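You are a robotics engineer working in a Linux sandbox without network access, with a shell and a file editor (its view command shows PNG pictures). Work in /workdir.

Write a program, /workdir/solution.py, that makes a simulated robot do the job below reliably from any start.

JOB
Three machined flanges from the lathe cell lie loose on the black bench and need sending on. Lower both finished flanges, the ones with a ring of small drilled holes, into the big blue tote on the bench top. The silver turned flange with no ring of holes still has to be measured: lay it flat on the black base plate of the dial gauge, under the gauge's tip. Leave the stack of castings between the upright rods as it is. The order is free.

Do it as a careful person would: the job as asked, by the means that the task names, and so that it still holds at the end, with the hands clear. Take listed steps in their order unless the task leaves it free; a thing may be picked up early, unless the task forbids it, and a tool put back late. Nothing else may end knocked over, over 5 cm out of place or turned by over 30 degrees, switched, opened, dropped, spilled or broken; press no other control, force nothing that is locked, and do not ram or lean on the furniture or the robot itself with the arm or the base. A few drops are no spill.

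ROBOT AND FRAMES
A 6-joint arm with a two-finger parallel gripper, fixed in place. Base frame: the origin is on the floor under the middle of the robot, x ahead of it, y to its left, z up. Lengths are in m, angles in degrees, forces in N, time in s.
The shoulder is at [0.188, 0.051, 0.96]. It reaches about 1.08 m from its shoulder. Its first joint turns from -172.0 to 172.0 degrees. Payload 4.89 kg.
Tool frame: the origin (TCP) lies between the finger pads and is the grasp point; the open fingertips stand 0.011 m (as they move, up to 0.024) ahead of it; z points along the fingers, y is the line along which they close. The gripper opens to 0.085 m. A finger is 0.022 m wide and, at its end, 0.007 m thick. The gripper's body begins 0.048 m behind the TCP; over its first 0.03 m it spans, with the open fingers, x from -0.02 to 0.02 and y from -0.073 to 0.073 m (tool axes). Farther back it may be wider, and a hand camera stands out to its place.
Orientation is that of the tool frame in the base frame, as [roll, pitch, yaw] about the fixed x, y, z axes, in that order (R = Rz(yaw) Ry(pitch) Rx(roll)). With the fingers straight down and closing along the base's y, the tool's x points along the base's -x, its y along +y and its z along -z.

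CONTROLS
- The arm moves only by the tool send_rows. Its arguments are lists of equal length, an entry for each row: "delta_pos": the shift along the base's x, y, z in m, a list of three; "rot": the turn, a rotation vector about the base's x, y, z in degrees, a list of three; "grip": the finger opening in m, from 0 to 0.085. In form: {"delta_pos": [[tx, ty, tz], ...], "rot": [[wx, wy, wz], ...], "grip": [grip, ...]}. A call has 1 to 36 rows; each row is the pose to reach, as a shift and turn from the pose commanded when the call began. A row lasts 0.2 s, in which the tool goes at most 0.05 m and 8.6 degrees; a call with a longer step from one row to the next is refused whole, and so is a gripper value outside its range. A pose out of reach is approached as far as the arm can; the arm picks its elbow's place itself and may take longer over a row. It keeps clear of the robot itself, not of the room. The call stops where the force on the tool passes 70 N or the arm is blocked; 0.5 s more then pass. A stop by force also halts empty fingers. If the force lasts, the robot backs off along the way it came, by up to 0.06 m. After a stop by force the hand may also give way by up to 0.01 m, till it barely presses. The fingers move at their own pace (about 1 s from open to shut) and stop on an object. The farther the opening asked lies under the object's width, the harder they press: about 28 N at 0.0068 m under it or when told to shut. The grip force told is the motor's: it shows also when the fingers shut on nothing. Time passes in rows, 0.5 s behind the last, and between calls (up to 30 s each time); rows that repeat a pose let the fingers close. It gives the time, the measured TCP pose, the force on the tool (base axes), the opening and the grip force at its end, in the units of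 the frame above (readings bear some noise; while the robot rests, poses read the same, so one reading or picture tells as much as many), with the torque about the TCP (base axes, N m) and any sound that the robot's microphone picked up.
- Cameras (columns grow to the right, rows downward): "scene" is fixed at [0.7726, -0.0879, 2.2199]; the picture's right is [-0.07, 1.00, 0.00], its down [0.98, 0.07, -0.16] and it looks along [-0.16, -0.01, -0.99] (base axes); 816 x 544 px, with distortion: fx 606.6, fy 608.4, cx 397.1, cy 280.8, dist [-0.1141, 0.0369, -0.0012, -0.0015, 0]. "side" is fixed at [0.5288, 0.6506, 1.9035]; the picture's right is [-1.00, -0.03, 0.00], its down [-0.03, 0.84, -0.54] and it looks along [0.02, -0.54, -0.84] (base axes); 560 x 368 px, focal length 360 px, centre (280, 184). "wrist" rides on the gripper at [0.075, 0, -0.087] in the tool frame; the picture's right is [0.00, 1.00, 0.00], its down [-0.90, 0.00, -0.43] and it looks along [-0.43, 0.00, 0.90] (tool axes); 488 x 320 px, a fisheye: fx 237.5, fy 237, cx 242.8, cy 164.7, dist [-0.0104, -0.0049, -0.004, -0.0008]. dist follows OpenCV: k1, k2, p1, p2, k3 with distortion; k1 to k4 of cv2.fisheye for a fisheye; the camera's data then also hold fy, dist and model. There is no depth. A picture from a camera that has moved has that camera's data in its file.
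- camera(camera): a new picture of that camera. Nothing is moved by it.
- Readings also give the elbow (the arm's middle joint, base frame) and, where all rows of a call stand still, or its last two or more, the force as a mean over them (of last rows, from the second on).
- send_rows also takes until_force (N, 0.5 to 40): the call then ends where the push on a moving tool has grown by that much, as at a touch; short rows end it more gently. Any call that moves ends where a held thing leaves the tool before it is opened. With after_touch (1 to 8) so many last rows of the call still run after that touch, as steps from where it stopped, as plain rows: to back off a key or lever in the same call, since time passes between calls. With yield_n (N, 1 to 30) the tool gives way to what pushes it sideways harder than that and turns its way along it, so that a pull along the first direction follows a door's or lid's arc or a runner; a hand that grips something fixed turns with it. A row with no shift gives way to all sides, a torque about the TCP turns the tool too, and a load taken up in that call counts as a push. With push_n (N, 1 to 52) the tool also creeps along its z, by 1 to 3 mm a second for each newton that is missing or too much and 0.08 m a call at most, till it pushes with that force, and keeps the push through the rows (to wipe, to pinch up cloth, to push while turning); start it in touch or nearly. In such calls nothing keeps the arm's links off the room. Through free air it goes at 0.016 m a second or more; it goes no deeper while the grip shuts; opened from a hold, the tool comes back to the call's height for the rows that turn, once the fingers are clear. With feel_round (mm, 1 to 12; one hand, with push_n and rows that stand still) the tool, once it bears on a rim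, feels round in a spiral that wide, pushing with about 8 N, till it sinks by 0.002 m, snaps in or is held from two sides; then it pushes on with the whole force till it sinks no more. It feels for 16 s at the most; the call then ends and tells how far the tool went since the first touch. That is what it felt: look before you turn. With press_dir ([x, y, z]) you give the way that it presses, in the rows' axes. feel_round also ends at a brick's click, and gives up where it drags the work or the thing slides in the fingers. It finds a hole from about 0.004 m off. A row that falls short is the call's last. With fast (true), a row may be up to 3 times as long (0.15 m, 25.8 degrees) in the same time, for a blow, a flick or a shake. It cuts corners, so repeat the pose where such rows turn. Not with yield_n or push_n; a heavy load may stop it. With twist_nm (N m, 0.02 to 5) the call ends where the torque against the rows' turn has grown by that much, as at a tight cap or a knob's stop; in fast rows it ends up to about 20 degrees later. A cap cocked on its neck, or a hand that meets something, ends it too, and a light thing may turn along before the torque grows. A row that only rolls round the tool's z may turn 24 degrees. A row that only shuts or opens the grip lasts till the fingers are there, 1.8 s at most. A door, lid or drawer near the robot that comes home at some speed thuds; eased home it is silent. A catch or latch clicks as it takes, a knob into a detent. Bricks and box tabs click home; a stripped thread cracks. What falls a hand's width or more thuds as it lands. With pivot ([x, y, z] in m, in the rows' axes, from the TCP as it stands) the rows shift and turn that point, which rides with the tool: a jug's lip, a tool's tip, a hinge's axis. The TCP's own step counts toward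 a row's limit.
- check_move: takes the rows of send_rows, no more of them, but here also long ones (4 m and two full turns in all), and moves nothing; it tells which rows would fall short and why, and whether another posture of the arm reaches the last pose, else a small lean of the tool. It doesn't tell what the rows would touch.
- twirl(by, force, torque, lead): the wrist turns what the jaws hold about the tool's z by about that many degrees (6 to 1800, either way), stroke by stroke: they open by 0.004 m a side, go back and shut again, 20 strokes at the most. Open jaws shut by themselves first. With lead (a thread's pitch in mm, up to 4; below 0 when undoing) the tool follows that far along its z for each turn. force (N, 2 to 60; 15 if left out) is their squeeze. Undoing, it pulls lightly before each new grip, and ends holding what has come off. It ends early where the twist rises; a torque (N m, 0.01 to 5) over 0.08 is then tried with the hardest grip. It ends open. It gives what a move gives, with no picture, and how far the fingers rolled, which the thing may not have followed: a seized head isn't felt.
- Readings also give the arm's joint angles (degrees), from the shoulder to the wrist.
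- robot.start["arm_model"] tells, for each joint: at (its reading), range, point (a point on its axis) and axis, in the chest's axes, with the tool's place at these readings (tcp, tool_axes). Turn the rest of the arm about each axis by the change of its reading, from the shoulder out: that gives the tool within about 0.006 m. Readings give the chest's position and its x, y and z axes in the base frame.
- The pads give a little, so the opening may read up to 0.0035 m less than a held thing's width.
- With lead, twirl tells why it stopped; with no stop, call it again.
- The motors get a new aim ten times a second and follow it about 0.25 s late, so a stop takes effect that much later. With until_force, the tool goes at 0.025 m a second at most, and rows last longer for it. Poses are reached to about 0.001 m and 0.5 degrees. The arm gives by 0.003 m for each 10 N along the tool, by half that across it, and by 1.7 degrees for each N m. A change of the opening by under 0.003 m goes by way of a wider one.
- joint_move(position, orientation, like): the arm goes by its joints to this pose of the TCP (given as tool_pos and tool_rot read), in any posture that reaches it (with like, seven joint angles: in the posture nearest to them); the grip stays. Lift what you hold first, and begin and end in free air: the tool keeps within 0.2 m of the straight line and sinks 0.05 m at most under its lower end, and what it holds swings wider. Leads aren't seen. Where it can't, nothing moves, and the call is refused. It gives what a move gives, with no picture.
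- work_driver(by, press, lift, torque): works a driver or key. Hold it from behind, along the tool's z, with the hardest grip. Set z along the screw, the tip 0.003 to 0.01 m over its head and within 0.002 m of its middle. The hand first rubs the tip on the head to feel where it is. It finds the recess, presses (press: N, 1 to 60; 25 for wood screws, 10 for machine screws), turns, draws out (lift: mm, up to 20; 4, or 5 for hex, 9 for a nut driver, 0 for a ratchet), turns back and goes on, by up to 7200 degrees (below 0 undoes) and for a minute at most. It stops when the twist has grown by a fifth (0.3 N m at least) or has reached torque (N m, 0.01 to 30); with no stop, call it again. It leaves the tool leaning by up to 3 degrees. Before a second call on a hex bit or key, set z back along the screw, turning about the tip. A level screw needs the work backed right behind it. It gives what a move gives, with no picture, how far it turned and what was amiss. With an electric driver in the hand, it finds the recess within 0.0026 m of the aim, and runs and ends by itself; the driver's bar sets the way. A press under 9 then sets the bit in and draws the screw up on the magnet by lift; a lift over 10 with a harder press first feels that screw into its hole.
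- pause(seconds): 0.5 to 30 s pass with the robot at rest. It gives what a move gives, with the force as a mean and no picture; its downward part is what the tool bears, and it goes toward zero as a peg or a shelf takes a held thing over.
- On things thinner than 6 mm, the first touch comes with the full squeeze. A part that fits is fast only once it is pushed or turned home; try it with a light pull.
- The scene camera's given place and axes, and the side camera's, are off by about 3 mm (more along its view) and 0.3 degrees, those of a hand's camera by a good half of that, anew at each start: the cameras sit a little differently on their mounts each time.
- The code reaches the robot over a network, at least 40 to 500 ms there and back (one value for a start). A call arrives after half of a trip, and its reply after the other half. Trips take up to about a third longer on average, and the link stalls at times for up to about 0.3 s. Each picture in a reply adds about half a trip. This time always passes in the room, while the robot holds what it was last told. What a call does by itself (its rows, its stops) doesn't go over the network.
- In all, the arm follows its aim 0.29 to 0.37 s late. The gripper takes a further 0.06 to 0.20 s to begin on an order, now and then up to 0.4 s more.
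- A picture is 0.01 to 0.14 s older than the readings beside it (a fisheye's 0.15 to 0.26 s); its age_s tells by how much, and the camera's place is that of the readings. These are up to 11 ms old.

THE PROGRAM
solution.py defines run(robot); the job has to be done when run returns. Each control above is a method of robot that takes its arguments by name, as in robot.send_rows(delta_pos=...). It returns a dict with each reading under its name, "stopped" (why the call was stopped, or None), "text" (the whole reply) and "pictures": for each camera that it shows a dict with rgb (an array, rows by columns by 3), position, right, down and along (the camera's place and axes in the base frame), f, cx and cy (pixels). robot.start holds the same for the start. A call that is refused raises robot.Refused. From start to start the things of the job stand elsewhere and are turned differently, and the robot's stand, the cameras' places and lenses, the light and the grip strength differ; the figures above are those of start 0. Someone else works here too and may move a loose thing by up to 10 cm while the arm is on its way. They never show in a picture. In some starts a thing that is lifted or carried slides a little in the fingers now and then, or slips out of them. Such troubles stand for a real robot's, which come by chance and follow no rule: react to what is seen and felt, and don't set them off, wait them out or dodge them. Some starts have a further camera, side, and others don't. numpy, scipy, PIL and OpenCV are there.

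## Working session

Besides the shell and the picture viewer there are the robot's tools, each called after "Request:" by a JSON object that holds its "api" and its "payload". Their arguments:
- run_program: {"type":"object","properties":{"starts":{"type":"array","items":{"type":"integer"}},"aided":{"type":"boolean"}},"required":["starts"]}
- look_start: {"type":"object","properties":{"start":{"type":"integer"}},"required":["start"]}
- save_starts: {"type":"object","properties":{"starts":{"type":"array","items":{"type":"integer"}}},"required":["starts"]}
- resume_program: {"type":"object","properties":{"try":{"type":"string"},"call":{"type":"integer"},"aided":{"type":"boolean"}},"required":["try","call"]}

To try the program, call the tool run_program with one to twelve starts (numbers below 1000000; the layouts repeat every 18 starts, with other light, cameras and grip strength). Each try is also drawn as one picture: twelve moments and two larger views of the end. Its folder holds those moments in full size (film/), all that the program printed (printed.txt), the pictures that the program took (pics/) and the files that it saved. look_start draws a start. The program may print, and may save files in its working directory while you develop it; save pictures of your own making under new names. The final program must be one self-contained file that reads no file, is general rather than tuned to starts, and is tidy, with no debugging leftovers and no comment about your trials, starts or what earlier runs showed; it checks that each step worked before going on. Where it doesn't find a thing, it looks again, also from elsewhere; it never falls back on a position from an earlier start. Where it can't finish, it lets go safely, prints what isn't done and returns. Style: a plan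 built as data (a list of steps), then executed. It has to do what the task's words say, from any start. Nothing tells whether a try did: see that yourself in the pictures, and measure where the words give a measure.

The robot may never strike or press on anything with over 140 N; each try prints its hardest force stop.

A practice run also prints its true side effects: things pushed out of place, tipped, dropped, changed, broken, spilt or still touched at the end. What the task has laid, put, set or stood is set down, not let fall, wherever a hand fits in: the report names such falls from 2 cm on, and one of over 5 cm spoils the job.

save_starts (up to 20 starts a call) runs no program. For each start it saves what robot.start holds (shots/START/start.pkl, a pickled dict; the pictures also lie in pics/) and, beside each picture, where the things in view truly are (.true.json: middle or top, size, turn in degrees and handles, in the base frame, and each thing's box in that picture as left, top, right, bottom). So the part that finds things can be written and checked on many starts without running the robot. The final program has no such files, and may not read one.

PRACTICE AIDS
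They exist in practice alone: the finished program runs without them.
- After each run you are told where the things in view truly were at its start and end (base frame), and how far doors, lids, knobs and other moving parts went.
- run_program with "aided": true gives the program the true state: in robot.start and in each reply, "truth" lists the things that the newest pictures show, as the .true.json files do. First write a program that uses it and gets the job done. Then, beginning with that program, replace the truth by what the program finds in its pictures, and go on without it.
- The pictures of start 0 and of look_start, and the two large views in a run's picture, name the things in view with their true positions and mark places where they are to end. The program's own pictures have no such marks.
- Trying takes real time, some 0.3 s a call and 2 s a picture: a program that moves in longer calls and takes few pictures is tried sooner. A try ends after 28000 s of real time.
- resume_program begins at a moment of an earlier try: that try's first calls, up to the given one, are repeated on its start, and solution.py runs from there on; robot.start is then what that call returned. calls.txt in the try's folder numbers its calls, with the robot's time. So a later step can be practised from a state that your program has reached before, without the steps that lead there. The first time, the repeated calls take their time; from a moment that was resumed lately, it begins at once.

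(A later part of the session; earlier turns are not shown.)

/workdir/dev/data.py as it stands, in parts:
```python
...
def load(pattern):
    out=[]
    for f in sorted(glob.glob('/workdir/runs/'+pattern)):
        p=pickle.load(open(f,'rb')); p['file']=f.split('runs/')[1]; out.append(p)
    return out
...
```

```bash
cd /workdir/dev; ls -la; cat p0_head.py p1_vision.py
```

```text
total 104
drwxr-xr-x 2 agent agent  4096 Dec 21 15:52 .
drwxr-xr-x 7 agent agent  4096 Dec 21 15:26 ..
-rw-r--r-- 1 agent agent  9537 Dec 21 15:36 aided.py
-rw-r--r-- 1 agent agent  1637 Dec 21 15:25 base.py
-rw-r--r-- 1 agent agent  1846 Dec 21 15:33 cam.py
-rw-r--r-- 1 agent agent   360 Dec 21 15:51 data.py
-rw-r--r-- 1 agent agent  1238 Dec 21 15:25 e1.py
-rw-r--r-- 1 agent agent   788 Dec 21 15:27 e2.py
-rw-r--r-- 1 agent agent  1315 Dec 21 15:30 e3.py
-rw-r--r-- 1 agent agent   510 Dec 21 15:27 mont.py
-rw-r--r-- 1 agent agent  1310 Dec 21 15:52 mounts.pkl
-rw-r--r-- 1 agent agent  3967 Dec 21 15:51 p0_head.py
-rw-r--r-- 1 agent agent 11234 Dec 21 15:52 p1_vision.py
-rw-r--r-- 1 agent agent  1746 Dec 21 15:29 t1.py
-rw-r--r-- 1 agent agent   657 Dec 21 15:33 t2.py
-rw-r--r-- 1 agent agent   632 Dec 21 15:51 t3.py
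-rw-r--r-- 1 agent agent  1034 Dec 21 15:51 t4.py
-rw-r--r-- 1 agent agent   871 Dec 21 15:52 t5.py
-rw-r--r-- 1 agent agent 15201 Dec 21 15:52 vis.py
"""Sorts three flanges: the drilled ones go into the blue tote, the plain one under the dial gauge.

A flange is wider than the gripper opens, so it is held with one finger in its bore and the
other on its outer edge. Lengths are in metres and angles in degrees, in the base frame.
"""
from dataclasses import dataclass, field

import cv2
import numpy as np
from scipy.optimize import least_squares
from scipy.spatial.transform import Rotation

# Sizes of the bench and of the things on it.
BENCH_Z = 0.85
BENCH_AREA = ((0.35, 1.15), (-0.90, 0.70))      # x and y ranges that are searched
FLANGE_R, RECESS_R, BORE_R, HUB_R = 0.090, 0.056, 0.015, 0.032
FLANGE_H, DISC_H, RECESS_DEPTH = 0.032, 0.010, 0.006
HOLE_RING_R, HOLE_COUNT = 0.070, 6
TOTE_HALF = np.array([0.200, 0.150])
TOTE_INNER_HALF = np.array([0.188, 0.138])
TOTE_RIM_Z, TOTE_FLOOR_Z = BENCH_Z + 0.180, BENCH_Z + 0.004
PLATE_Z = BENCH_Z + 0.040
PLATE_FRONT, PLATE_BACK, PLATE_HALF_WIDTH = 0.145, -0.085, 0.110    # from the dial's face
DIAL_Z, DIAL_R = PLATE_Z + 0.129, 0.027
TIP_AHEAD, POST_AHEAD = -0.010, -0.065                              # from the dial's face
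STACK_R, CASTING_PITCH, CASTING_RIM_Z = 0.130, 0.026, BENCH_Z + 0.042

UP = np.array([0.0, 0.0, 1.0])


class Setback(Exception):
    """A step did not work out; the bench has to be looked over again."""


def heading(angle):
    """Level unit vector(s) at this angle from the x axis."""
    a = np.radians(angle)
    return np.stack([np.cos(a), np.sin(a), np.zeros_like(a)], -1)


def bearing(vector):
    return float(np.degrees(np.arctan2(vector[1], vector[0])))


def at_height(point, z):
    return np.array([point[0], point[1], z])


def level_distance(a, b):
    return np.linalg.norm((np.asarray(a) - np.asarray(b))[..., :2], axis=-1)


def swing(start, end):
    """The least rotation that takes one unit vector to another."""
    axis = np.cross(start, end)
    size = np.linalg.norm(axis)
    return Rotation.from_rotvec(axis / max(size, 1e-12) * np.arctan2(size, np.dot(start, end)))


def grid(*ranges):
    return np.stack(np.meshgrid(*ranges, indexing="ij"), -1).reshape(-1, len(ranges))


def span(half, step):
    n = int(round(half / step))
    return np.arange(-n, n + 1) * step


# ------------------------------------------------------------------ things

@dataclass
class Flange:
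    """centre is the middle of the upper face, axis is that face's normal."""
    centre: np.ndarray
    axis: np.ndarray = field(default_factory=UP.copy)
    drilled: bool = False

    @property
    def tilt(self):
        return float(np.degrees(np.arccos(min(1.0, self.axis[2]))))

    def moved(self, rotation, shift):
        return Flange(rotation.apply(self.centre) + shift, rotation.apply(self.axis), self.drilled)


@dataclass
class Tote:
    """centre is the middle of the rim, yaw is the direction of the long sides."""
    centre: np.ndarray
    yaw: float

    @property
    def axes(self):
        return heading(np.array([self.yaw, self.yaw + 90.0]))

    def local(self, points):
        return (np.asarray(points) - self.centre) @ self.axes.T

    def outside(self, points, half=TOTE_HALF):
        """Level distance from the outline; negative inside."""
        q = np.abs(self.local(points)) - half
        return np.linalg.norm(np.maximum(q, 0), axis=-1) + np.minimum(q.max(-1), 0)


@dataclass
class Gauge:
    """dial is the middle of the dial's face, yaw is the way that it faces."""
    dial: np.ndarray
    yaw: float

    def ahead(self, distance, z=PLATE_Z):
        return at_height(self.dial + distance * heading(self.yaw), z)

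    @property
    def seat(self):
        """Where a flange's hub stands when the tip is on the middle of its ring."""
        return self.ahead(TIP_AHEAD + HOLE_RING_R)

    def off_plate(self, points):
        plate = Tote(self.ahead((PLATE_FRONT + PLATE_BACK) / 2), self.yaw)
        return plate.outside(points, np.array([(PLATE_FRONT - PLATE_BACK) / 2, PLATE_HALF_WIDTH]))


# ------------------------------------------------------------------ pictures

class View:
    """One picture with its camera model. hand is (position, rotation, gap) for the wrist camera."""

    def __init__(self, picture, hand=None, mount=np.zeros(6)):
        self.hand = hand
        self.given = (np.array(picture["position"], float),
                      np.array([picture[k] for k in ("right", "down", "along")], float))
        self.focal = np.array([picture["f"], picture.get("fy", picture["f"])], float)
        self.middle = np.array([picture["cx"], picture["cy"]], float)
        self.fisheye = picture.get("model") == "fisheye"
        self.dist = np.array(picture.get("dist", np.zeros(5)), float)
        self.remount(mount)

        rgb = np.asarray(picture["rgb"], np.float32)
        smooth = cv2.GaussianBlur(rgb, (0, 0), 0.6)
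        hidden = self._hidden(rgb)
        self.grey = np.where(hidden, np.nan, np.log(smooth.mean(2) + 8)).astype(np.float32)
        blue = (smooth[..., 2] - smooth[..., :2].mean(2)) / (smooth.max(2) + 10)
        self.blue = np.where(hidden, np.nan, blue).astype(np.float32)

    def remount(self, mount):
        """Corrects the given camera pose by a shift and a turn in the camera's own axes."""
        origin, axes = self.given
        self.origin = origin + mount[:3] @ axes
        self.axes = Rotation.from_rotvec(mount[3:]).as_matrix() @ axes

    def _hidden(self, rgb):
        """Pixels outside the lens circle or behind the gripper."""
        mask = np.zeros(rgb.shape[:2], np.uint8)
        if self.fisheye:
            _, labels = cv2.connectedComponents((cv2.medianBlur(rgb.max(2), 3) < 6).astype(np.uint8))
            for corner in {labels[0, 0], labels[0, -1], labels[-1, 0], labels[-1, -1]} - {0}:
                mask[labels == corner] = 1
            mask = cv2.dilate(mask, np.ones((7, 7), np.uint8))
        if self.hand is not None:
            position, rotation, gap = self.hand
            boxes = [((-0.04, 0.04), (-0.04, 0.04), (-0.09, -0.077))]
            for s in (-1, 1):
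                boxes += [((-0.013, 0.013), (s * (gap / 2 - 0.002), s * (gap / 2 + 0.012)), (-0.04, 0.014)),
                          ((-0.021, 0.021), (s * (gap / 2 - 0.002), s * (gap / 2 + 0.032)), (-0.08, -0.034)),
                          ((-0.021, 0.021), (s * 0.012, s * gap / 2), (-0.08, -0.055))]
            for box in boxes:
                corners = rotation.apply(grid(*(np.linspace(*side, 3) for side in box))) + position
                cv2.fillConvexPoly(mask, cv2.convexHull(self.project(corners).round().astype(np.int32)), 1)
        return mask > 0

    def project(self, points):
        q = (points - self.origin) @ self.axes.T
        depth = np.maximum(q[..., 2], 1e-4)
        x, y = q[..., 0] / depth, q[..., 1] / depth
        r2 = x * x + y * y
        k = self.dist
        if self.fisheye:
            r = np.sqrt(r2) + 1e-12
            t = np.arctan(r)
            scale = t * np.polyval([k[3], k[2], k[1], k[0], 1], t * t) / r
            x, y = x * scale, y * scale
        else:
            scale = np.polyval([k[4], k[1], k[0], 1], np.minimum(r2, 2.0))
            x, y = (x * scale + 2 * k[2] * x * y + k[3] * (r2 + 2 * x * x),
                    y * scale + 2 * k[3] * x * y + k[2] * (r2 + 2 * y * y))
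        return np.clip(np.stack([x, y], -1) * self.focal + self.middle, -1e4, 1e4)

    def sample(self, channel, points):
        """The channel's values where these points show; nan where they don't."""
        pixels = self.project(points).astype(np.float32).reshape(-1, 2)
        count = len(pixels)
        pixels = np.pad(pixels, ((0, -count % 1024), (0, 0))).reshape(-1, 1024, 2)
        values = cv2.remap(channel, pixels, None, cv2.INTER_LINEAR, borderValue=np.nan)
        return values.ravel()[:count].reshape(points.shape[:-1])

    def contrast(self, channel, points, outward, reach, full):
        """How much higher the channel is inside these edge points than outside, from -1 to 1."""
        step = self.sample(channel, points - reach * outward) - self.sample(channel, points + reach * outward)
        return np.clip(step / full, -1, 1)

    def edges(self, channel, points, outward, reach, least):
        """Looks along outward for the steepest fall; gives the edge points and which were found."""
        pixel = np.linalg.norm(points - self.origin, axis=-1).mean() / self.focal[0]
        offsets = span(reach + pixel, pixel / 4)
        profile = self.sample(channel, points[:, None] + offsets[:, None] * outward[:, None])
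        fall = profile[:, :-8] - profile[:, 8:]
        seen = np.isfinite(fall).all(1)
        fall = np.nan_to_num(fall)
        peak = fall.max(1, keepdims=True)
        best = fall.argmax(1)[:, None]
        index = np.arange(fall.shape[1])
        weight = np.maximum(fall - 0.6 * peak, 0) * (np.abs(index - best) <= 6) + 1e-9
        offset = (weight * offsets[4:-4]).sum(1) / weight.sum(1)
        found = seen & (peak[:, 0] > least) & (best[:, 0] > 0) & (best[:, 0] < index[-1])
        return points + offset[:, None] * outward, found, seen


def support(values, least_share=0.5):
    """Mean over the last axis; what is unseen beyond this share counts as no support."""
    seen = np.isfinite(values).sum(-1)
    return np.nansum(values, -1) / np.maximum(seen, least_share * values.shape[-1])


def bench_points(step, z):
    (x0, x1), (y0, y1) = BENCH_AREA
    xs, ys = np.arange(x0, x1, step), np.arange(y0, y1, step)
    return grid(xs, ys, [z]).reshape(len(xs), len(ys), 3)


# ------------------------------------------------------------------ finding flanges

# The circles of a flange's upper face: radius, depth, and 1 if it is brighter inside.
RINGS = ((FLANGE_R, 0.0, 1), (RECESS_R, 0.0, -1))


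def ring_points(flange, radius, depth, count):
    outward = swing(UP, flange.axis).apply(heading(np.arange(count) * 360.0 / count))
    return flange.centre + radius * outward - depth * flange.axis, outward


def spot_flanges(view, z=BENCH_Z + FLANGE_H, least=0.3):
    """Level flanges at this height anywhere on the bench: a list of (score, centre)."""
    step = 0.002
    points = bench_points(step, z)
    top = cv2.GaussianBlur(view.sample(view.grey, points), (5, 5), 1.0)
    slope = np.stack(np.gradient(top))
    seen = np.isfinite(slope).all(0).astype(np.float32)
    slope = np.nan_to_num(slope / (np.hypot(*slope) + 0.02)).astype(np.float32)
    offsets = np.stack(np.meshgrid(*[span(FLANGE_R + 0.004, step)] * 2, indexing="ij"))
    distance = np.hypot(*offsets) + 1e-9
    scores = []
    for radius, _, sign in RINGS:
        ring = np.exp(-((distance - radius) / step) ** 2)
        ring /= ring.sum()
        total, share = 0, cv2.filter2D(seen, -1, ring, borderType=cv2.BORDER_CONSTANT)
        for part, offset in zip(slope, offsets):
            total -= sign * cv2.filter2D(part, -1, ring * offset / distance, borderType=cv2.BORDER_CONSTANT)
        scores.append(total / np.maximum(share, 0.65))
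    score = np.min(scores, 0)
    peaks = (score > least) & (score == cv2.dilate(score, np.ones((41, 41), np.uint8)))
    return sorted(zip(score[peaks], points[peaks]), key=lambda hit: -hit[0])


def search_flange(view, centres, axes, reach):
    """Of all these centres with all these axes, the flange that suits the picture best."""
    best = (-np.inf, None)
    for axis in axes:
        scores = []
        for radius, depth, sign in RINGS:
            points, outward = ring_points(Flange(np.zeros(3), axis), radius, depth, 36)
            scores.append(sign * support(view.contrast(view.grey, centres[:, None] + points, outward, reach, 0.2)))
        score = np.mean(scores, 0)
        if score.max() > best[0]:
            best = (score.max(), Flange(centres[score.argmax()], axis))
    return best[1]


def flange_edges(view, flange, reach):
    """Pixels on the flange's circles, the radius of each one, and the count of places looked at."""
    pixels, radii, looked = [], [], 0
    for radius, depth, sign in RINGS:
        points, outward = ring_points(flange, radius, depth, 120)
        hits, found, seen = view.edges(view.grey, points, sign * outward, reach, 0.04)
        pixels.append((hits[found] - view.origin) @ view.axes.T)
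        radii.append(np.full(found.sum(), radius))
        looked += seen.sum()
    return np.concatenate(pixels), np.concatenate(radii), looked


def flange_misfit(view, flange, sights, radii):
    """How far each line of sight passes from its circle, in pixels."""
    rays = sights @ view.axes
    length = ((flange.centre - view.origin) @ flange.axis) / (rays @ flange.axis)
    spoke = view.origin + length[:, None] * rays - flange.centre
    distance = np.linalg.norm(spoke, axis=1)
    return (distance - radii) / np.linalg.norm(sights, axis=1) * view.focal[0]


def fit_flange(view, guess, may_tilt=False):
    """Fits a flange to the edges near the guess. Gives it with the share of edges that agree."""
    def posed(p):
        axis = guess.axis + (np.array([p[3], p[4], 0.0]) if may_tilt else 0.0)
        return Flange(guess.centre + p[:3], axis / np.linalg.norm(axis), guess.drilled)

    p = np.zeros(5 if may_tilt else 3)
    for reach in (0.006, 0.003, 0.002):
        sights, radii, looked = flange_edges(view, posed(p), reach)
        if len(radii) < 40:
            return guess, 0.0
        fit = least_squares(lambda q: flange_misfit(view, posed(q), sights, radii), p,
                            loss="cauchy", f_scale=0.5, x_scale=0.01)
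        p = fit.x
    return posed(p), (np.abs(fit.fun) < 1.0).sum() / max(looked, 120)


def hole_evidence(view, flange):
    """How clearly evenly spaced spots on the ring differ from the metal round them."""
    count = 120
    points, outward = ring_points(flange, HOLE_RING_R, 0.0, count)
    along = np.cross(flange.axis, outward)
    around = [points + 0.009 * way for way in (outward, -outward, along, -along)]
    differences = []
    for channel in (view.grey, view.blue):
        step = np.array([view.sample(channel, p) for p in around]) - view.sample(channel, points)
        differences.append(np.maximum(step.min(0), (-step).min(0)))
    spots = np.clip(np.max(differences, 0) / 0.2, 0, 1)
    return support(spots.reshape(HOLE_COUNT, -1).T).max()


def calibrate_mount(views, flange):
    """The wrist camera's mounting error, from views of one level flange with the hand turned."""
    usual = np.array([0.002] * 3 + [np.radians(0.2)] * 3)
    edges = []
    for view in views:
        seen, quality = fit_flange(view, flange)
        if quality < 0.5:
            return None
        edges.append(flange_edges(view, seen, 0.002)[:2])

    def misfit(p):
        posed = Flange(flange.centre + [p[6], p[7], 0.0])
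        parts = [0.7 * p[:6] / usual]
        for view, (sights, radii) in zip(views, edges):
            view.remount(p[:6])
            parts.append(flange_misfit(view, posed, sights, radii))
        return np.concatenate(parts)

    rough = least_squares(misfit, np.zeros(8), x_scale=0.003)
    fit = least_squares(misfit, rough.x, loss="soft_l1", f_scale=0.7, x_scale=0.003)
    plausible = np.median(np.abs(fit.fun)) < 0.5 and np.all(np.abs(fit.x[:6]) < 5 * usual)
    return fit.x[:6] if plausible else None
```

```bash
cd /workdir/dev; cat aided.py data.py t4.py mont.py; cat ../solution.py; ls ../runs
```

```text
import numpy as np, cv2, pickle
from scipy.spatial.transform import Rotation as Rot
DOWN = Rot.from_euler('xyz', [180, 0, 180], degrees=True)
def rz(a): return Rot.from_euler('z', a, degrees=True)
def unit(a): return np.array([np.cos(np.radians(a)), np.sin(np.radians(a))])
def orient(yaw, lean=(0,0,0)): return Rot.from_rotvec(lean, degrees=True) * rz(yaw) * DOWN

class Arm:
    def __init__(s, robot):
        s.r = robot; s.last = robot.start; s.grip = 0.085; s.n = 0
    @property
    def p(s): return np.array(s.last['tool_pos'])
    @property
    def R(s): return Rot.from_euler('xyz', s.last['tool_rot'], degrees=True)
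    def att(s):
        z = s.R.apply([0,0,1]); ax = np.cross([0,0,-1], z); n=np.linalg.norm(ax)
        lean = ax/max(n,1e-9)*np.degrees(np.arcsin(min(n,1)))
        yaw = (Rot.from_rotvec(lean,degrees=True).inv()*s.R*DOWN.inv()).as_rotvec(degrees=True)[2]
        q = s.last['joint angles']; ref = q[0]-q[6]
        return ref+(yaw-ref+180)%360-180, lean
    def move(s, p=None, yaw=None, lean=(0,0,0), step=0.04, tag='', **kw):
        p0, R0 = s.p, s.R; y0, l0 = s.att()
        p = p0 if p is None else np.array(p); yaw = y0 if yaw is None else yaw; lean=np.array(lean,float)
        n = int(np.ceil(max(1, np.linalg.norm(p-p0)/step, (abs(yaw-y0)+np.linalg.norm(lean-l0))/8)))
        if kw: f = np.arange(1,n+1)/n
        else:
            v = np.r_[0.3,0.65,np.ones(max(n-1,0)),0.65,0.3,0.1]; f=np.r_[np.cumsum(v)/v.sum(),1]
        poses = [(p0+(p-p0)*k, orient(y0+(yaw-y0)*k, l0+(lean-l0)*k)) for k in f]
        while poses:
            part, poses = poses[:36], poses[36:]
            s.last = s.r.send_rows(delta_pos=[(a-p0).tolist() for a,b in part], rot=[(b*R0.inv()).as_rotvec(degrees=True).tolist() for a,b in part], grip=[s.grip]*len(part), **kw)
            p0, R0 = part[-1]
            if s.last['stopped']: break
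        s.show(tag, p); return s.last['stopped']
    def fingers(s, g):
        s.grip = g
        s.last = s.r.send_rows(delta_pos=[[0,0,0]]*2, rot=[[0,0,0]]*2, grip=[g]*2); s.show('grip', s.p)
    def show(s, tag, p):
        l = s.last
        extra=[x for x in l['text'].split('\n') if x.split(':')[0] not in ('time','tool_pos','tool_rot','ft_force','torque','finger_gap','grasp_force','joint angles','elbow','chest position','chest axes',"joints allow a turn about the tool's z of")]
        print(tag, l['time'], l['tool_pos'], 'err', ((s.p-p)*1000).round(1), 'F', l['ft_force'], 'T', l['torque'], 'gap', l['finger_gap'], l['grasp_force'], (l['stopped'] or '')[:90], [e[:150] for e in extra if not e.startswith('stopped')])
    def pic(s, cam, name):
        r = s.r.camera(camera=cam)
        s.n += 1
        pickle.dump(dict(r['pictures'][cam], truth=r.get('truth'), tool_pos=r.get('tool_pos', s.last['tool_pos']), tool_rot=r.get('tool_rot', s.last['tool_rot']), gap=s.last['finger_gap'], cam=cam), open(f'p{s.n:02d}_{name}.pkl', 'wb'))
        print('  pic', s.n, name, [(t['name'][:3], t.get('centre'), t.get('tilt')) for t in r['truth'] if t['name'][:3] in ('dri','tur','fin')])
        return r['truth']

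def named(t, n): return [x for x in t if x['name'] == n]
def box_sd(P, c, yaw, h):
    q = np.abs((P-c)@np.array([unit(yaw), unit(yaw+90)]).T)-h
    return np.linalg.norm(np.maximum(q,0),axis=-1)+np.minimum(q.max(-1),0)
HAND = np.array([[0,0.055,0.025],[0,-0.055,0.025],[0,0,0.045],[0.08,0,0.035]])
def hand_clear(c, yaw, side, tote, stack, others):
    ex, ey = -unit(yaw), unit(yaw+90); t = c-side*0.05*ey
    P = t+HAND[:,:1]*ex+HAND[:,1:2]*ey
    d = [(np.abs(box_sd(P, np.array(tote['centre'][:2]), tote['yaw'], [0.194,0.144]))-0.006-HAND[:,2]).min(), (np.linalg.norm(P-stack,axis=1)-0.14-HAND[:,2]).min()]
    d += [np.linalg.norm(t-side*0.046*ey-o)-0.09-0.012 for o in others]
    return min(d)
def q1(p): return np.degrees(np.arctan2(p[1], p[0]-0.06)-np.arcsin(0.133/np.hypot(p[0]-0.06,p[1])))*1+0
def run(robot):
    a = Arm(robot)
    truth = robot.start['truth']
    g = np.array(named(truth,'gauge table')[0]['top']); stack = g[:2]+[0.035,-0.315]
    for y in (0.25,-0.1,-0.45):
        a.move([0.5,y,1.25],0,(0,-15,0)); a.pic('wrist','survey')
    a.move([0.25,-0.45,1.25],-45); truth = a.pic('scene','survey')
    a.move([0.55,-0.2,1.2],0)
    a.move([g[0]-0.1,g[1],1.12],0,(0,-12,0)); a.pic('wrist','gauge')
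    a.move([0.55,-0.1,1.2],0)
    tote = named(truth,'finished parts box')[0]
    ty = (tote['yaw']-90+90)%180-90
    a.move([*(np.array(tote['centre'][:2])-0.03*unit(ty)),1.25],ty); a.pic('wrist','tote')
    fl = sorted(named(truth,'drilled flange'),key=lambda t:-t['centre'][1])+named(truth,'turned flange')
    for k,f in enumerate(fl):
        c = np.array(f['centre'][:2]); others=[np.array(o['centre'][:2]) for o in fl[k+1:]]
        def fresh(tr):
            global_t = named(tr,'finished parts box')
            cand = named(tr,f['name'])
            return np.array(min(cand,key=lambda t:np.linalg.norm(np.array(t['centre'][:2])-c))['centre']), (global_t or [tote])[0]
        for attempt in range(3):
            if k==0 and attempt==0:
                for yw in (-100,60):
                    a.move([*(c-0.02*unit(yw)),1.08],yw); a.pic('wrist','calib')
            a.move([*(c-0.02*unit(0)),1.08],0); c3,tote = fresh(a.pic('wrist','high')); c=c3[:2]
            opts=[(min(hand_clear(c,yw,sd,tote,stack,others),0.04)-1e-4*abs(yw),yw,sd) for yw in range(-150,100,10) for sd in (1,-1)]
            sc,yaw,side=max(opts); print('grasp',sc,yaw,side)
            off=-side*0.05*unit(yaw+90); dz=c3[2]-0.866
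            a.move([*(c+off),1.08],yaw)
            a.move([*(c+off),0.96+dz],yaw); c3,tote=fresh(a.pic('wrist','mid'))
            if np.linalg.norm(c3[:2]-c)>0.01: c=c3[:2]; print('MOVED'); a.move([*a.p[:2],1.08]); continue
            a.move([*(c+off),0.905+dz],yaw); c3,tote=fresh(a.pic('wrist','low'))
            if np.linalg.norm(c3[:2]-c)>0.002: c=c3[:2]; print('MOVED'); a.move([*a.p[:2],1.08]); continue
            a.move([*(c+off),0.867+dz],yaw,step=0.005,until_force=5,tag='insert')
            a.fingers(0)
            a.move([*(c+off),0.912+dz],yaw,step=0.02,tag='lift'); a.pic('wrist','held')
            def lost(): return a.last['finger_gap']<0.07
            def carry():
                nonlocal tote
                if k<2:
                    tc=np.array(tote['centre'][:2]); cc=c.copy()
                    while box_sd(cc,tc,tote['yaw'],[0.2,0.15])<0.12: cc=cc+[0,-0.005]
                    a.move([*(cc+off),0.912],yaw)
                    if lost(): return
                    a.move([*(cc+off),1.08],yaw)
                    if lost(): return
                    tote=named(a.pic('scene','carry'),'finished parts box')[0]; tc=np.array(tote['centre'][:2])
                    A=np.array([unit(tote['yaw']),unit(tote['yaw']+90)])
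                    spots=sorted([np.array([sx*0.087,sy*0.037])@A for sx in (1,-1) for sy in (1,-1)],key=lambda v:-v[0])
                    spot=tc+(spots[0] if k==0 else -spots[0])
                    oth=[] if k==0 else [tc+spots[0]]
                    sc,y2=max((min(hand_clear(spot,yw,side,tote,stack,oth),0.025)-1e-5*abs(yw-yaw),yw) for yw in range(-150,150,10)); print('place',sc,y2)
                    t=spot-side*0.05*unit(y2+90)
                    a.move([*t,1.08],y2)
                    if lost(): return
                    a.pic('wrist','over'); a.pic('scene','over')
                    a.move([*t,0.89],y2,step=0.01,until_force=5)
                    if lost(): return
                    a.move([*t,0.86],y2,step=0.002,until_force=5,tag='down')
                    a.last=robot.pause(seconds=0.5); a.show('rest',a.p)
                    a.fingers(0.085)
                    a.move([*a.p[:2],0.93],y2,step=0.015); a.pic('wrist','placed')
                    a.move([*a.p[:2],1.1],y2); a.pic('wrist','placedhigh')
                else:
                    y2=-90*side; ex=np.array([1.0,0])
                    a.move([c[0]-0.04+off[0],c[1]+off[1],0.93],yaw)
                    if lost(): return
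                    a.move([g[0]-0.27-0.05,g[1]-0.1,0.93],y2)
                    if lost(): return
                    a.move([g[0]-0.1-0.05,g[1],0.93],y2); a.pic('wrist','held')
                    if lost(): return
                    T=Rot.from_euler('y',9,degrees=True); rel=np.array([-0.05-0.032,0,0.017])
                    a.move(g+[0.032-0.05,0,0.004]+T.apply(rel),y2,(0,9,0),tag='tilt'); a.pic('wrist','tilt')
                    a.move(g+[0.032,0,0.004]+T.apply(rel),y2,(0,9,0),step=0.005,until_force=5,tag='in'); a.pic('wrist','under')
                    a.move(g+[0.032,0,0.004]+rel,y2,tag='flat')
                    a.move(g+[0.032,0,-0.008]+rel,y2,step=0.002,until_force=5,tag='down')
                    a.last=robot.pause(seconds=0.5); a.show('rest',a.p)
                    a.fingers(0.085)
                    a.move([*a.p[:2],0.96],y2,step=0.015); a.pic('wrist','placed')
                    a.move([g[0]-0.1,g[1],1.0],y2); a.move([g[0]-0.1,g[1],1.1],0,(0,-12,0)); a.pic('wrist','ongauge')
                return True
            if not lost() and carry(): break
            print('LOST'); a.pic('wrist','lost'); a.fingers(0.085); a.move([*a.p[:2],1.1]); a.pic('wrist','lost')
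            tr=a.pic('scene','lost')
            cand=min(named(tr,f['name']),key=lambda t:np.linalg.norm(np.array(t['centre'][:2])-a.p[:2])); c=np.array(cand['centre'][:2])
            if k<2 and box_sd(c,np.array(tote['centre'][:2]),tote['yaw'],[0.2,0.15])<0: break
    a.move([0.5,-0.2,1.2],0); a.move([0.25,-0.45,1.25],-45); a.pic('scene','end')
import glob,pickle,re,numpy as np
def load(pattern):
    out=[]
    for f in sorted(glob.glob('/workdir/runs/'+pattern)):
        p=pickle.load(open(f,'rb')); p['file']=f.split('runs/')[1]; out.append(p)
    return out
def named(p,n): return [t for t in p['truth'] if t['name']==n]
RUNS=['005_start0']+[f'006_start{s}' for s in (1,2,3,4,5,6,9,10,11,12,14,16)]
from data import *
from vis import *
from PIL import Image
import time
def mk(p,mount=np.zeros(6)):
    return View(p,(np.array(p['tool_pos']),Rotation.from_euler('xyz',p['tool_rot'],degrees=True),p['gap']) if p['cam']=='wrist' else None,mount)
if __name__=='__main__':
  ims=[]
  for pat in ('005_start0/p02*','005_start0/p26*','006_start5/p12*','006_start6/p07*'):
    p=load(pat)[0]; v=mk(p); im=p['rgb'].copy(); m=np.isnan(v.grey); im[m]=im[m]//2+np.array([90,0,0],np.uint8); ims.append(im)
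  Image.fromarray(np.vstack([np.hstack(ims[:2]),np.hstack(ims[2:])])).resize((1464,960)).save('../pics/z.png')
  t0=time.time()
  for r in RUNS:
    for p in load(r+'/p0[1-4]*'):
        v=mk(p); hits=spot_flanges(v,least=0.15)
        T=[np.array(t['centre']) for t in p['truth'] if t['name'][:3] in('dri','tur')]
        s=''
        for sc,c in hits[:5]:
            d=min(level_distance(c,t) for t in T); s+=f' {sc:.2f}'+(f'({d*1000:.0f})' if d<0.02 else '(X)')
        print(p['file'][4:22],p['cam'],len(T),s)
  print(time.time()-t0)
import sys,pickle
from PIL import Image
out=sys.argv[1]; cols=int(sys.argv[2]); sc=float(sys.argv[3])
ims=[]
for f in sys.argv[4:]:
    im=Image.fromarray(pickle.load(open(f,'rb'))['rgb']) if f.endswith('pkl') else Image.open(f).convert('RGB')
    ims.append(im.resize((int(im.width*sc),int(im.height*sc)),Image.LANCZOS))
w=max(i.width for i in ims);h=max(i.height for i in ims)
W=Image.new('RGB',(w*cols,h*((len(ims)+cols-1)//cols)))
for k,i in enumerate(ims): W.paste(i,((k%cols)*w,(k//cols)*h))
W.save(out)
import numpy as np, cv2, pickle
from scipy.spatial.transform import Rotation as Rot
DOWN = Rot.from_euler('xyz', [180, 0, 180], degrees=True)
def rz(a): return Rot.from_euler('z', a, degrees=True)
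def unit(a): return np.array([np.cos(np.radians(a)), np.sin(np.radians(a))])
def orient(yaw, lean=(0,0,0)): return Rot.from_rotvec(lean, degrees=True) * rz(yaw) * DOWN

class Arm:
    def __init__(s, robot):
        s.r = robot; s.last = robot.start; s.grip = 0.085; s.n = 0
    @property
    def p(s): return np.array(s.last['tool_pos'])
    @property
    def R(s): return Rot.from_euler('xyz', s.last['tool_rot'], degrees=True)
    def att(s):
        z = s.R.apply([0,0,1]); ax = np.cross([0,0,-1], z); n=np.linalg.norm(ax)
        lean = ax/max(n,1e-9)*np.degrees(np.arcsin(min(n,1)))
        yaw = (Rot.from_rotvec(lean,degrees=True).inv()*s.R*DOWN.inv()).as_rotvec(degrees=True)[2]
        q = s.last['joint angles']; ref = q[0]-q[6]
        return ref+(yaw-ref+180)%360-180, lean
    def move(s, p=None, yaw=None, lean=(0,0,0), step=0.04, tag='', **kw):
        p0, R0 = s.p, s.R; y0, l0 = s.att()
        p = p0 if p is None else np.array(p); yaw = y0 if yaw is None else yaw; lean=np.array(lean,float)
        n = int(np.ceil(max(1, np.linalg.norm(p-p0)/step, (abs(yaw-y0)+np.linalg.norm(lean-l0))/8)))
        if kw: f = np.arange(1,n+1)/n
        else:
            v = np.r_[0.3,0.65,np.ones(max(n-1,0)),0.65,0.3,0.1]; f=np.r_[np.cumsum(v)/v.sum(),1]
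        poses = [(p0+(p-p0)*k, orient(y0+(yaw-y0)*k, l0+(lean-l0)*k)) for k in f]
        while poses:
            part, poses = poses[:36], poses[36:]
            s.last = s.r.send_rows(delta_pos=[(a-p0).tolist() for a,b in part], rot=[(b*R0.inv()).as_rotvec(degrees=True).tolist() for a,b in part], grip=[s.grip]*len(part), **kw)
            p0, R0 = part[-1]
            if s.last['stopped']: break
        s.show(tag, p); return s.last['stopped']
    def fingers(s, g):
        s.grip = g
        s.last = s.r.send_rows(delta_pos=[[0,0,0]]*2, rot=[[0,0,0]]*2, grip=[g]*2); s.show('grip', s.p)
    def show(s, tag, p):
        l = s.last
        extra=[x for x in l['text'].split('\n') if x.split(':')[0] not in ('time','tool_pos','tool_rot','ft_force','torque','finger_gap','grasp_force','joint angles','elbow','chest position','chest axes',"joints allow a turn about the tool's z of")]
        print(tag, l['time'], l['tool_pos'], 'err', ((s.p-p)*1000).round(1), 'F', l['ft_force'], 'T', l['torque'], 'gap', l['finger_gap'], l['grasp_force'], (l['stopped'] or '')[:90], [e[:150] for e in extra if not e.startswith('stopped')])
    def pic(s, cam, name):
        r = s.r.camera(camera=cam)
        s.n += 1
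        pickle.dump(dict(r['pictures'][cam], truth=r.get('truth'), tool_pos=r.get('tool_pos', s.last['tool_pos']), tool_rot=r.get('tool_rot', s.last['tool_rot']), gap=s.last['finger_gap'], cam=cam), open(f'p{s.n:02d}_{name}.pkl', 'wb'))
        print('  pic', s.n, name, [(t['name'][:3], t.get('centre'), t.get('tilt')) for t in r['truth'] if t['name'][:3] in ('dri','tur','fin')])
        return r['truth']

def named(t, n): return [x for x in t if x['name'] == n]
def box_sd(P, c, yaw, h):
    q = np.abs((P-c)@np.array([unit(yaw), unit(yaw+90)]).T)-h
    return np.linalg.norm(np.maximum(q,0),axis=-1)+np.minimum(q.max(-1),0)
HAND = np.array([[0,0.055,0.025],[0,-0.055,0.025],[0,0,0.045],[0.08,0,0.035]])
def hand_clear(c, yaw, side, tote, stack, others):
    ex, ey = -unit(yaw), unit(yaw+90); t = c-side*0.05*ey
    P = t+HAND[:,:1]*ex+HAND[:,1:2]*ey
    d = [(np.abs(box_sd(P, np.array(tote['centre'][:2]), tote['yaw'], [0.194,0.144]))-0.006-HAND[:,2]).min(), (np.linalg.norm(P-stack,axis=1)-0.14-HAND[:,2]).min()]
    d += [np.linalg.norm(t-side*0.046*ey-o)-0.09-0.012 for o in others]
    return min(d)
def q1(p): return np.degrees(np.arctan2(p[1], p[0]-0.06)-np.arcsin(0.133/np.hypot(p[0]-0.06,p[1])))*1+0

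def run(robot):
    a = Arm(robot)
    truth = robot.start['truth']
    g = np.array(named(truth,'gauge table')[0]['top'])
    for y in (0.25,-0.1,-0.45):
        a.move([0.5,y,1.25],0,(0,-15,0)); a.pic('wrist','survey')
    truth = a.pic('scene','survey')
    a.move([g[0]-0.13,g[1],1.12],0,(0,-12,0)); a.pic('wrist','gauge')
    tote = named(truth,'finished parts box')[0]
    ty = (tote['yaw']-90+90)%180-90
    a.move([*(np.array(tote['centre'][:2])+0.0*unit(ty)),1.2],ty); a.pic('wrist','tote')
    fl = sorted(named(truth,'drilled flange'),key=lambda t:-t['centre'][1])+named(truth,'turned flange')
    c=np.array(fl[0]['centre'][:2])
    for yw in (-100,60):
        a.move([*(c-0.02*unit(yw)),1.07],yw); a.pic('wrist','calib')
    a.pic('scene','calib')
    for f in fl[1:]:
        c=np.array(f['centre'][:2]); az=np.degrees(np.arctan2(c[1],c[0]-0.06))
        a.move([*(c-0.05*unit(az)),0.99],az); a.pic('wrist','mid')
    a.move([*(c-0.05*unit(az)),0.905],az-90); a.pic('wrist','low')
002_start0
003_start0
004_start0
005_start0
006_start1
006_start10
006_start11
006_start12
006_start14
006_start16
006_start2
006_start3
006_start4
006_start5
006_start6
006_start9
```

```bash
cd /workdir; mkdir -p pics; python3 dev/mont.py pics/a.png 4 0.8 runs/006_start{1,2,3,4,5,6,9,10,11,12,14,16}/p06*; python3 dev/mont.py pics/b.png 4 0.8 runs/006_start{1,2,3,4,5,6,9,10,11,12,14,16}/p05*; ls runs/005_start0 | head -80; python3 -c "
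import pickle
p=pickle.load(open('runs/006_start1/p04_survey.pkl','rb'))
print({k:v for k,v in p.items() if k!='rgb'})
s=pickle.load(open('shots/0/start.pkl','rb'))
print({k:v for k,v in s.items() if k!='pictures'})
"
```

```text
calls.txt
film
film.png
p01_survey.pkl
p02_survey.pkl
p03_survey.pkl
p04_survey.pkl
p05_gauge.pkl
p06_tote.pkl
p07_calib.pkl
p08_calib.pkl
p09_high.pkl
p10_mid.pkl
p11_low.pkl
p12_high.pkl
p13_mid.pkl
p14_low.pkl
p15_held.pkl
p16_carry.pkl
p17_over.pkl
p18_over.pkl
p19_placed.pkl
p20_placedhigh.pkl
p21_high.pkl
p22_mid.pkl
p23_low.pkl
p24_held.pkl
p25_carry.pkl
p26_over.pkl
p27_over.pkl
p28_placed.pkl
p29_placedhigh.pkl
p30_high.pkl
p31_mid.pkl
p32_low.pkl
p33_held.pkl
p34_lost.pkl
p35_lost.pkl
p36_lost.pkl
p37_high.pkl
p38_mid.pkl
p39_low.pkl
p40_held.pkl
p41_lost.pkl
p42_lost.pkl
p43_lost.pkl
p44_high.pkl
p45_mid.pkl
p46_low.pkl
p47_held.pkl
p48_held.pkl
p49_tilt.pkl
p50_under.pkl
p51_placed.pkl
p52_ongauge.pkl
p53_end.pkl
pics
printed.txt
solution.py
{'position': array([ 0.8151, -0.4855,  2.1169]), 'right': array([0.7448, 0.6672, 0.    ]), 'down': array([ 0.6326, -0.7061, -0.3182]), 'along': array([-0.2123,  0.237 , -0.948 ]), 'f': 419.1, 'cx': 397.1, 'cy': 280.8, 'fy': 420.3, 'dist': array([-0.1141,  0.0369, -0.0012, -0.0015,  0.    ]), 'model': 'radial', 'age_s': 0.089, 'truth': [{'name': 'drilled flange', 'centre': [0.58, -0.185, 0.866], 'size': [0.18, 0.18, 0.032], 'yaw': -90.0, 'tilt': 0, 'foot_top_z': [0.85, 0.882]}, {'name': 'finished parts box', 'centre': [0.685, 0.169, 0.94], 'size': [0.4, 0.3, 0.18], 'yaw': 92.0, 'tilt': 0, 'foot_top_z': [0.85, 1.03]}, {'name': 'drilled flange', 'centre': [0.58, -0.37, 0.866], 'size': [0.18, 0.18, 0.032], 'yaw': -90.0, 'tilt': 0, 'foot_top_z': [0.85, 0.882]}, {'name': 'turned flange', 'centre': [0.634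, -0.608, 0.866], 'size': [0.18, 0.18, 0.032], 'yaw': 126.0, 'tilt': 0, 'foot_top_z': [0.85, 0.882]}, {'name': 'gauge table', 'top': [0.875, -0.2, 0.89], 'size': [0.18, 0.14], 'yaw': -90.0}, {'name': 'cast flange', 'centre': [0.91, -0.516, 1.219], 'size': [0.18, 0.18, 0.033], 'yaw': -23.0, 'tilt': 0, 'foot_top_z': [1.203, 1.236]}, {'name': 'cast flange', 'centre': [0.91, -0.515, 1.193], 'size': [0.18, 0.18, 0.033], 'yaw': -90.0, 'tilt': 0, 'foot_top_z': [1.177, 1.21]}, {'name': 'cast flange', 'centre': [0.91, -0.515, 1.167], 'size': [0.18, 0.18, 0.033], 'yaw': -136.0, 'tilt': 0, 'foot_top_z': [1.151, 1.184]}, {'name': 'cast flange', 'centre': [0.91, -0.516, 1.141], 'size': [0.18, 0.18, 0.033], 'yaw': 157.0, 'tilt': 0, 'foot_top_z': [1.125, 1.158]}, {'name': 'cast flange', 'centre': [0.91, -0.515, 1.115], 'size': [0.18, 0.18, 0.033], 'yaw': 90.0, 'tilt': 0, 'foot_top_z': [1.099, 1.132]}, {'name': 'cast flange', 'centre': [0.91, -0.515, 1.089], 'size': [0.18, 0.18, 0.033], 'yaw': 44.0, 'tilt': 0, 'foot_top_z': [1.073, 1.106]}], 'tool_pos': [0.4994, -0.4502, 1.2504], 'tool_rot': [179.8, 15.3, 180.0], 'gap': 0.085, 'cam': 'scene'}
{'stopped': None, 'text': 'time: 0.0\ntool_pos: [0.3586, -0.3933, 1.2806]\ntool_rot: [180.0, 0.0, -180.0]\nft_force: [-0.2, -0.1, 0.2]\ntorque: [0.02, 0.0, 0.0]\nfinger_gap: 0.0852\ngrasp_force: 0.0\njoint angles: [-68.5, 1.1, 0.0, 68.3, 69.4, 90.0, -68.5]\nelbow: [0.0708, -0.0036, 1.384]\nchest position: [0.0, 0.0, 0.9599]\nchest axes: [[1.0, -0.0002, 0.0], [0.0002, 1.0, 0.0], [0.0, 0.0, 1.0]]', 'time': 0.0, 'tool_pos': [0.3586, -0.3933, 1.2806], 'tool_rot': [180.0, 0.0, -180.0], 'ft_force': [-0.2, -0.1, 0.2], 'torque': [0.02, 0.0, 0.0], 'finger_gap': 0.0852, 'grasp_force': 0.0, 'joint angles': [-68.5, 1.1, 0.0, 68.3, 69.4, 90.0, -68.5], 'elbow':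 [0.0708, -0.0036, 1.384], 'chest position': [0.0, 0.0, 0.9599], 'chest axes': [[1.0, -0.0002, 0.0], [0.0002, 1.0, 0.0], [0.0, 0.0, 1.0]], 'arm_model': {'at': [-68.53, 1.13, 0.0, 68.29, 69.43, 90.0, -68.51], 'range': [[-170.0, 170.0], [-95.0, 112.0], [0.0, 0.0], [2.0, 164.0], [-66.0, 273.0], [-170.0, 170.0], [-175.0, 175.0]], 'point': [[0.06, 0.0, 0.0], [0.1884, 0.0505, 0.0], [0.1884, 0.0505, 0.0], [0.0696, -0.0053, 0.4249], [0.2039, -0.3468, 0.5627], [0.3221, -0.3003, 0.5627], [0.3587, -0.3934, 0.4627]], 'axis': [[0.0, 0.0, 1.0], [0.9306, 0.3661, 0.0], [0.0, 0.0, 0.0], [0.9306, 0.3661, 0.0], [-0.9306, -0.3661, 0.0], [-0.3661, 0.9306, -0.0001], [0.0, -0.0001, -1.0]], 'slides': [False, False, False, False, False, False, False], 'tcp': [0.3587, -0.3934, 0.3206], 'tool_axes': [[-1.0, 0.0002, 0.0], [0.0002, 1.0, -0.0001], [0.0, -0.0001, -1.0]]}}
```

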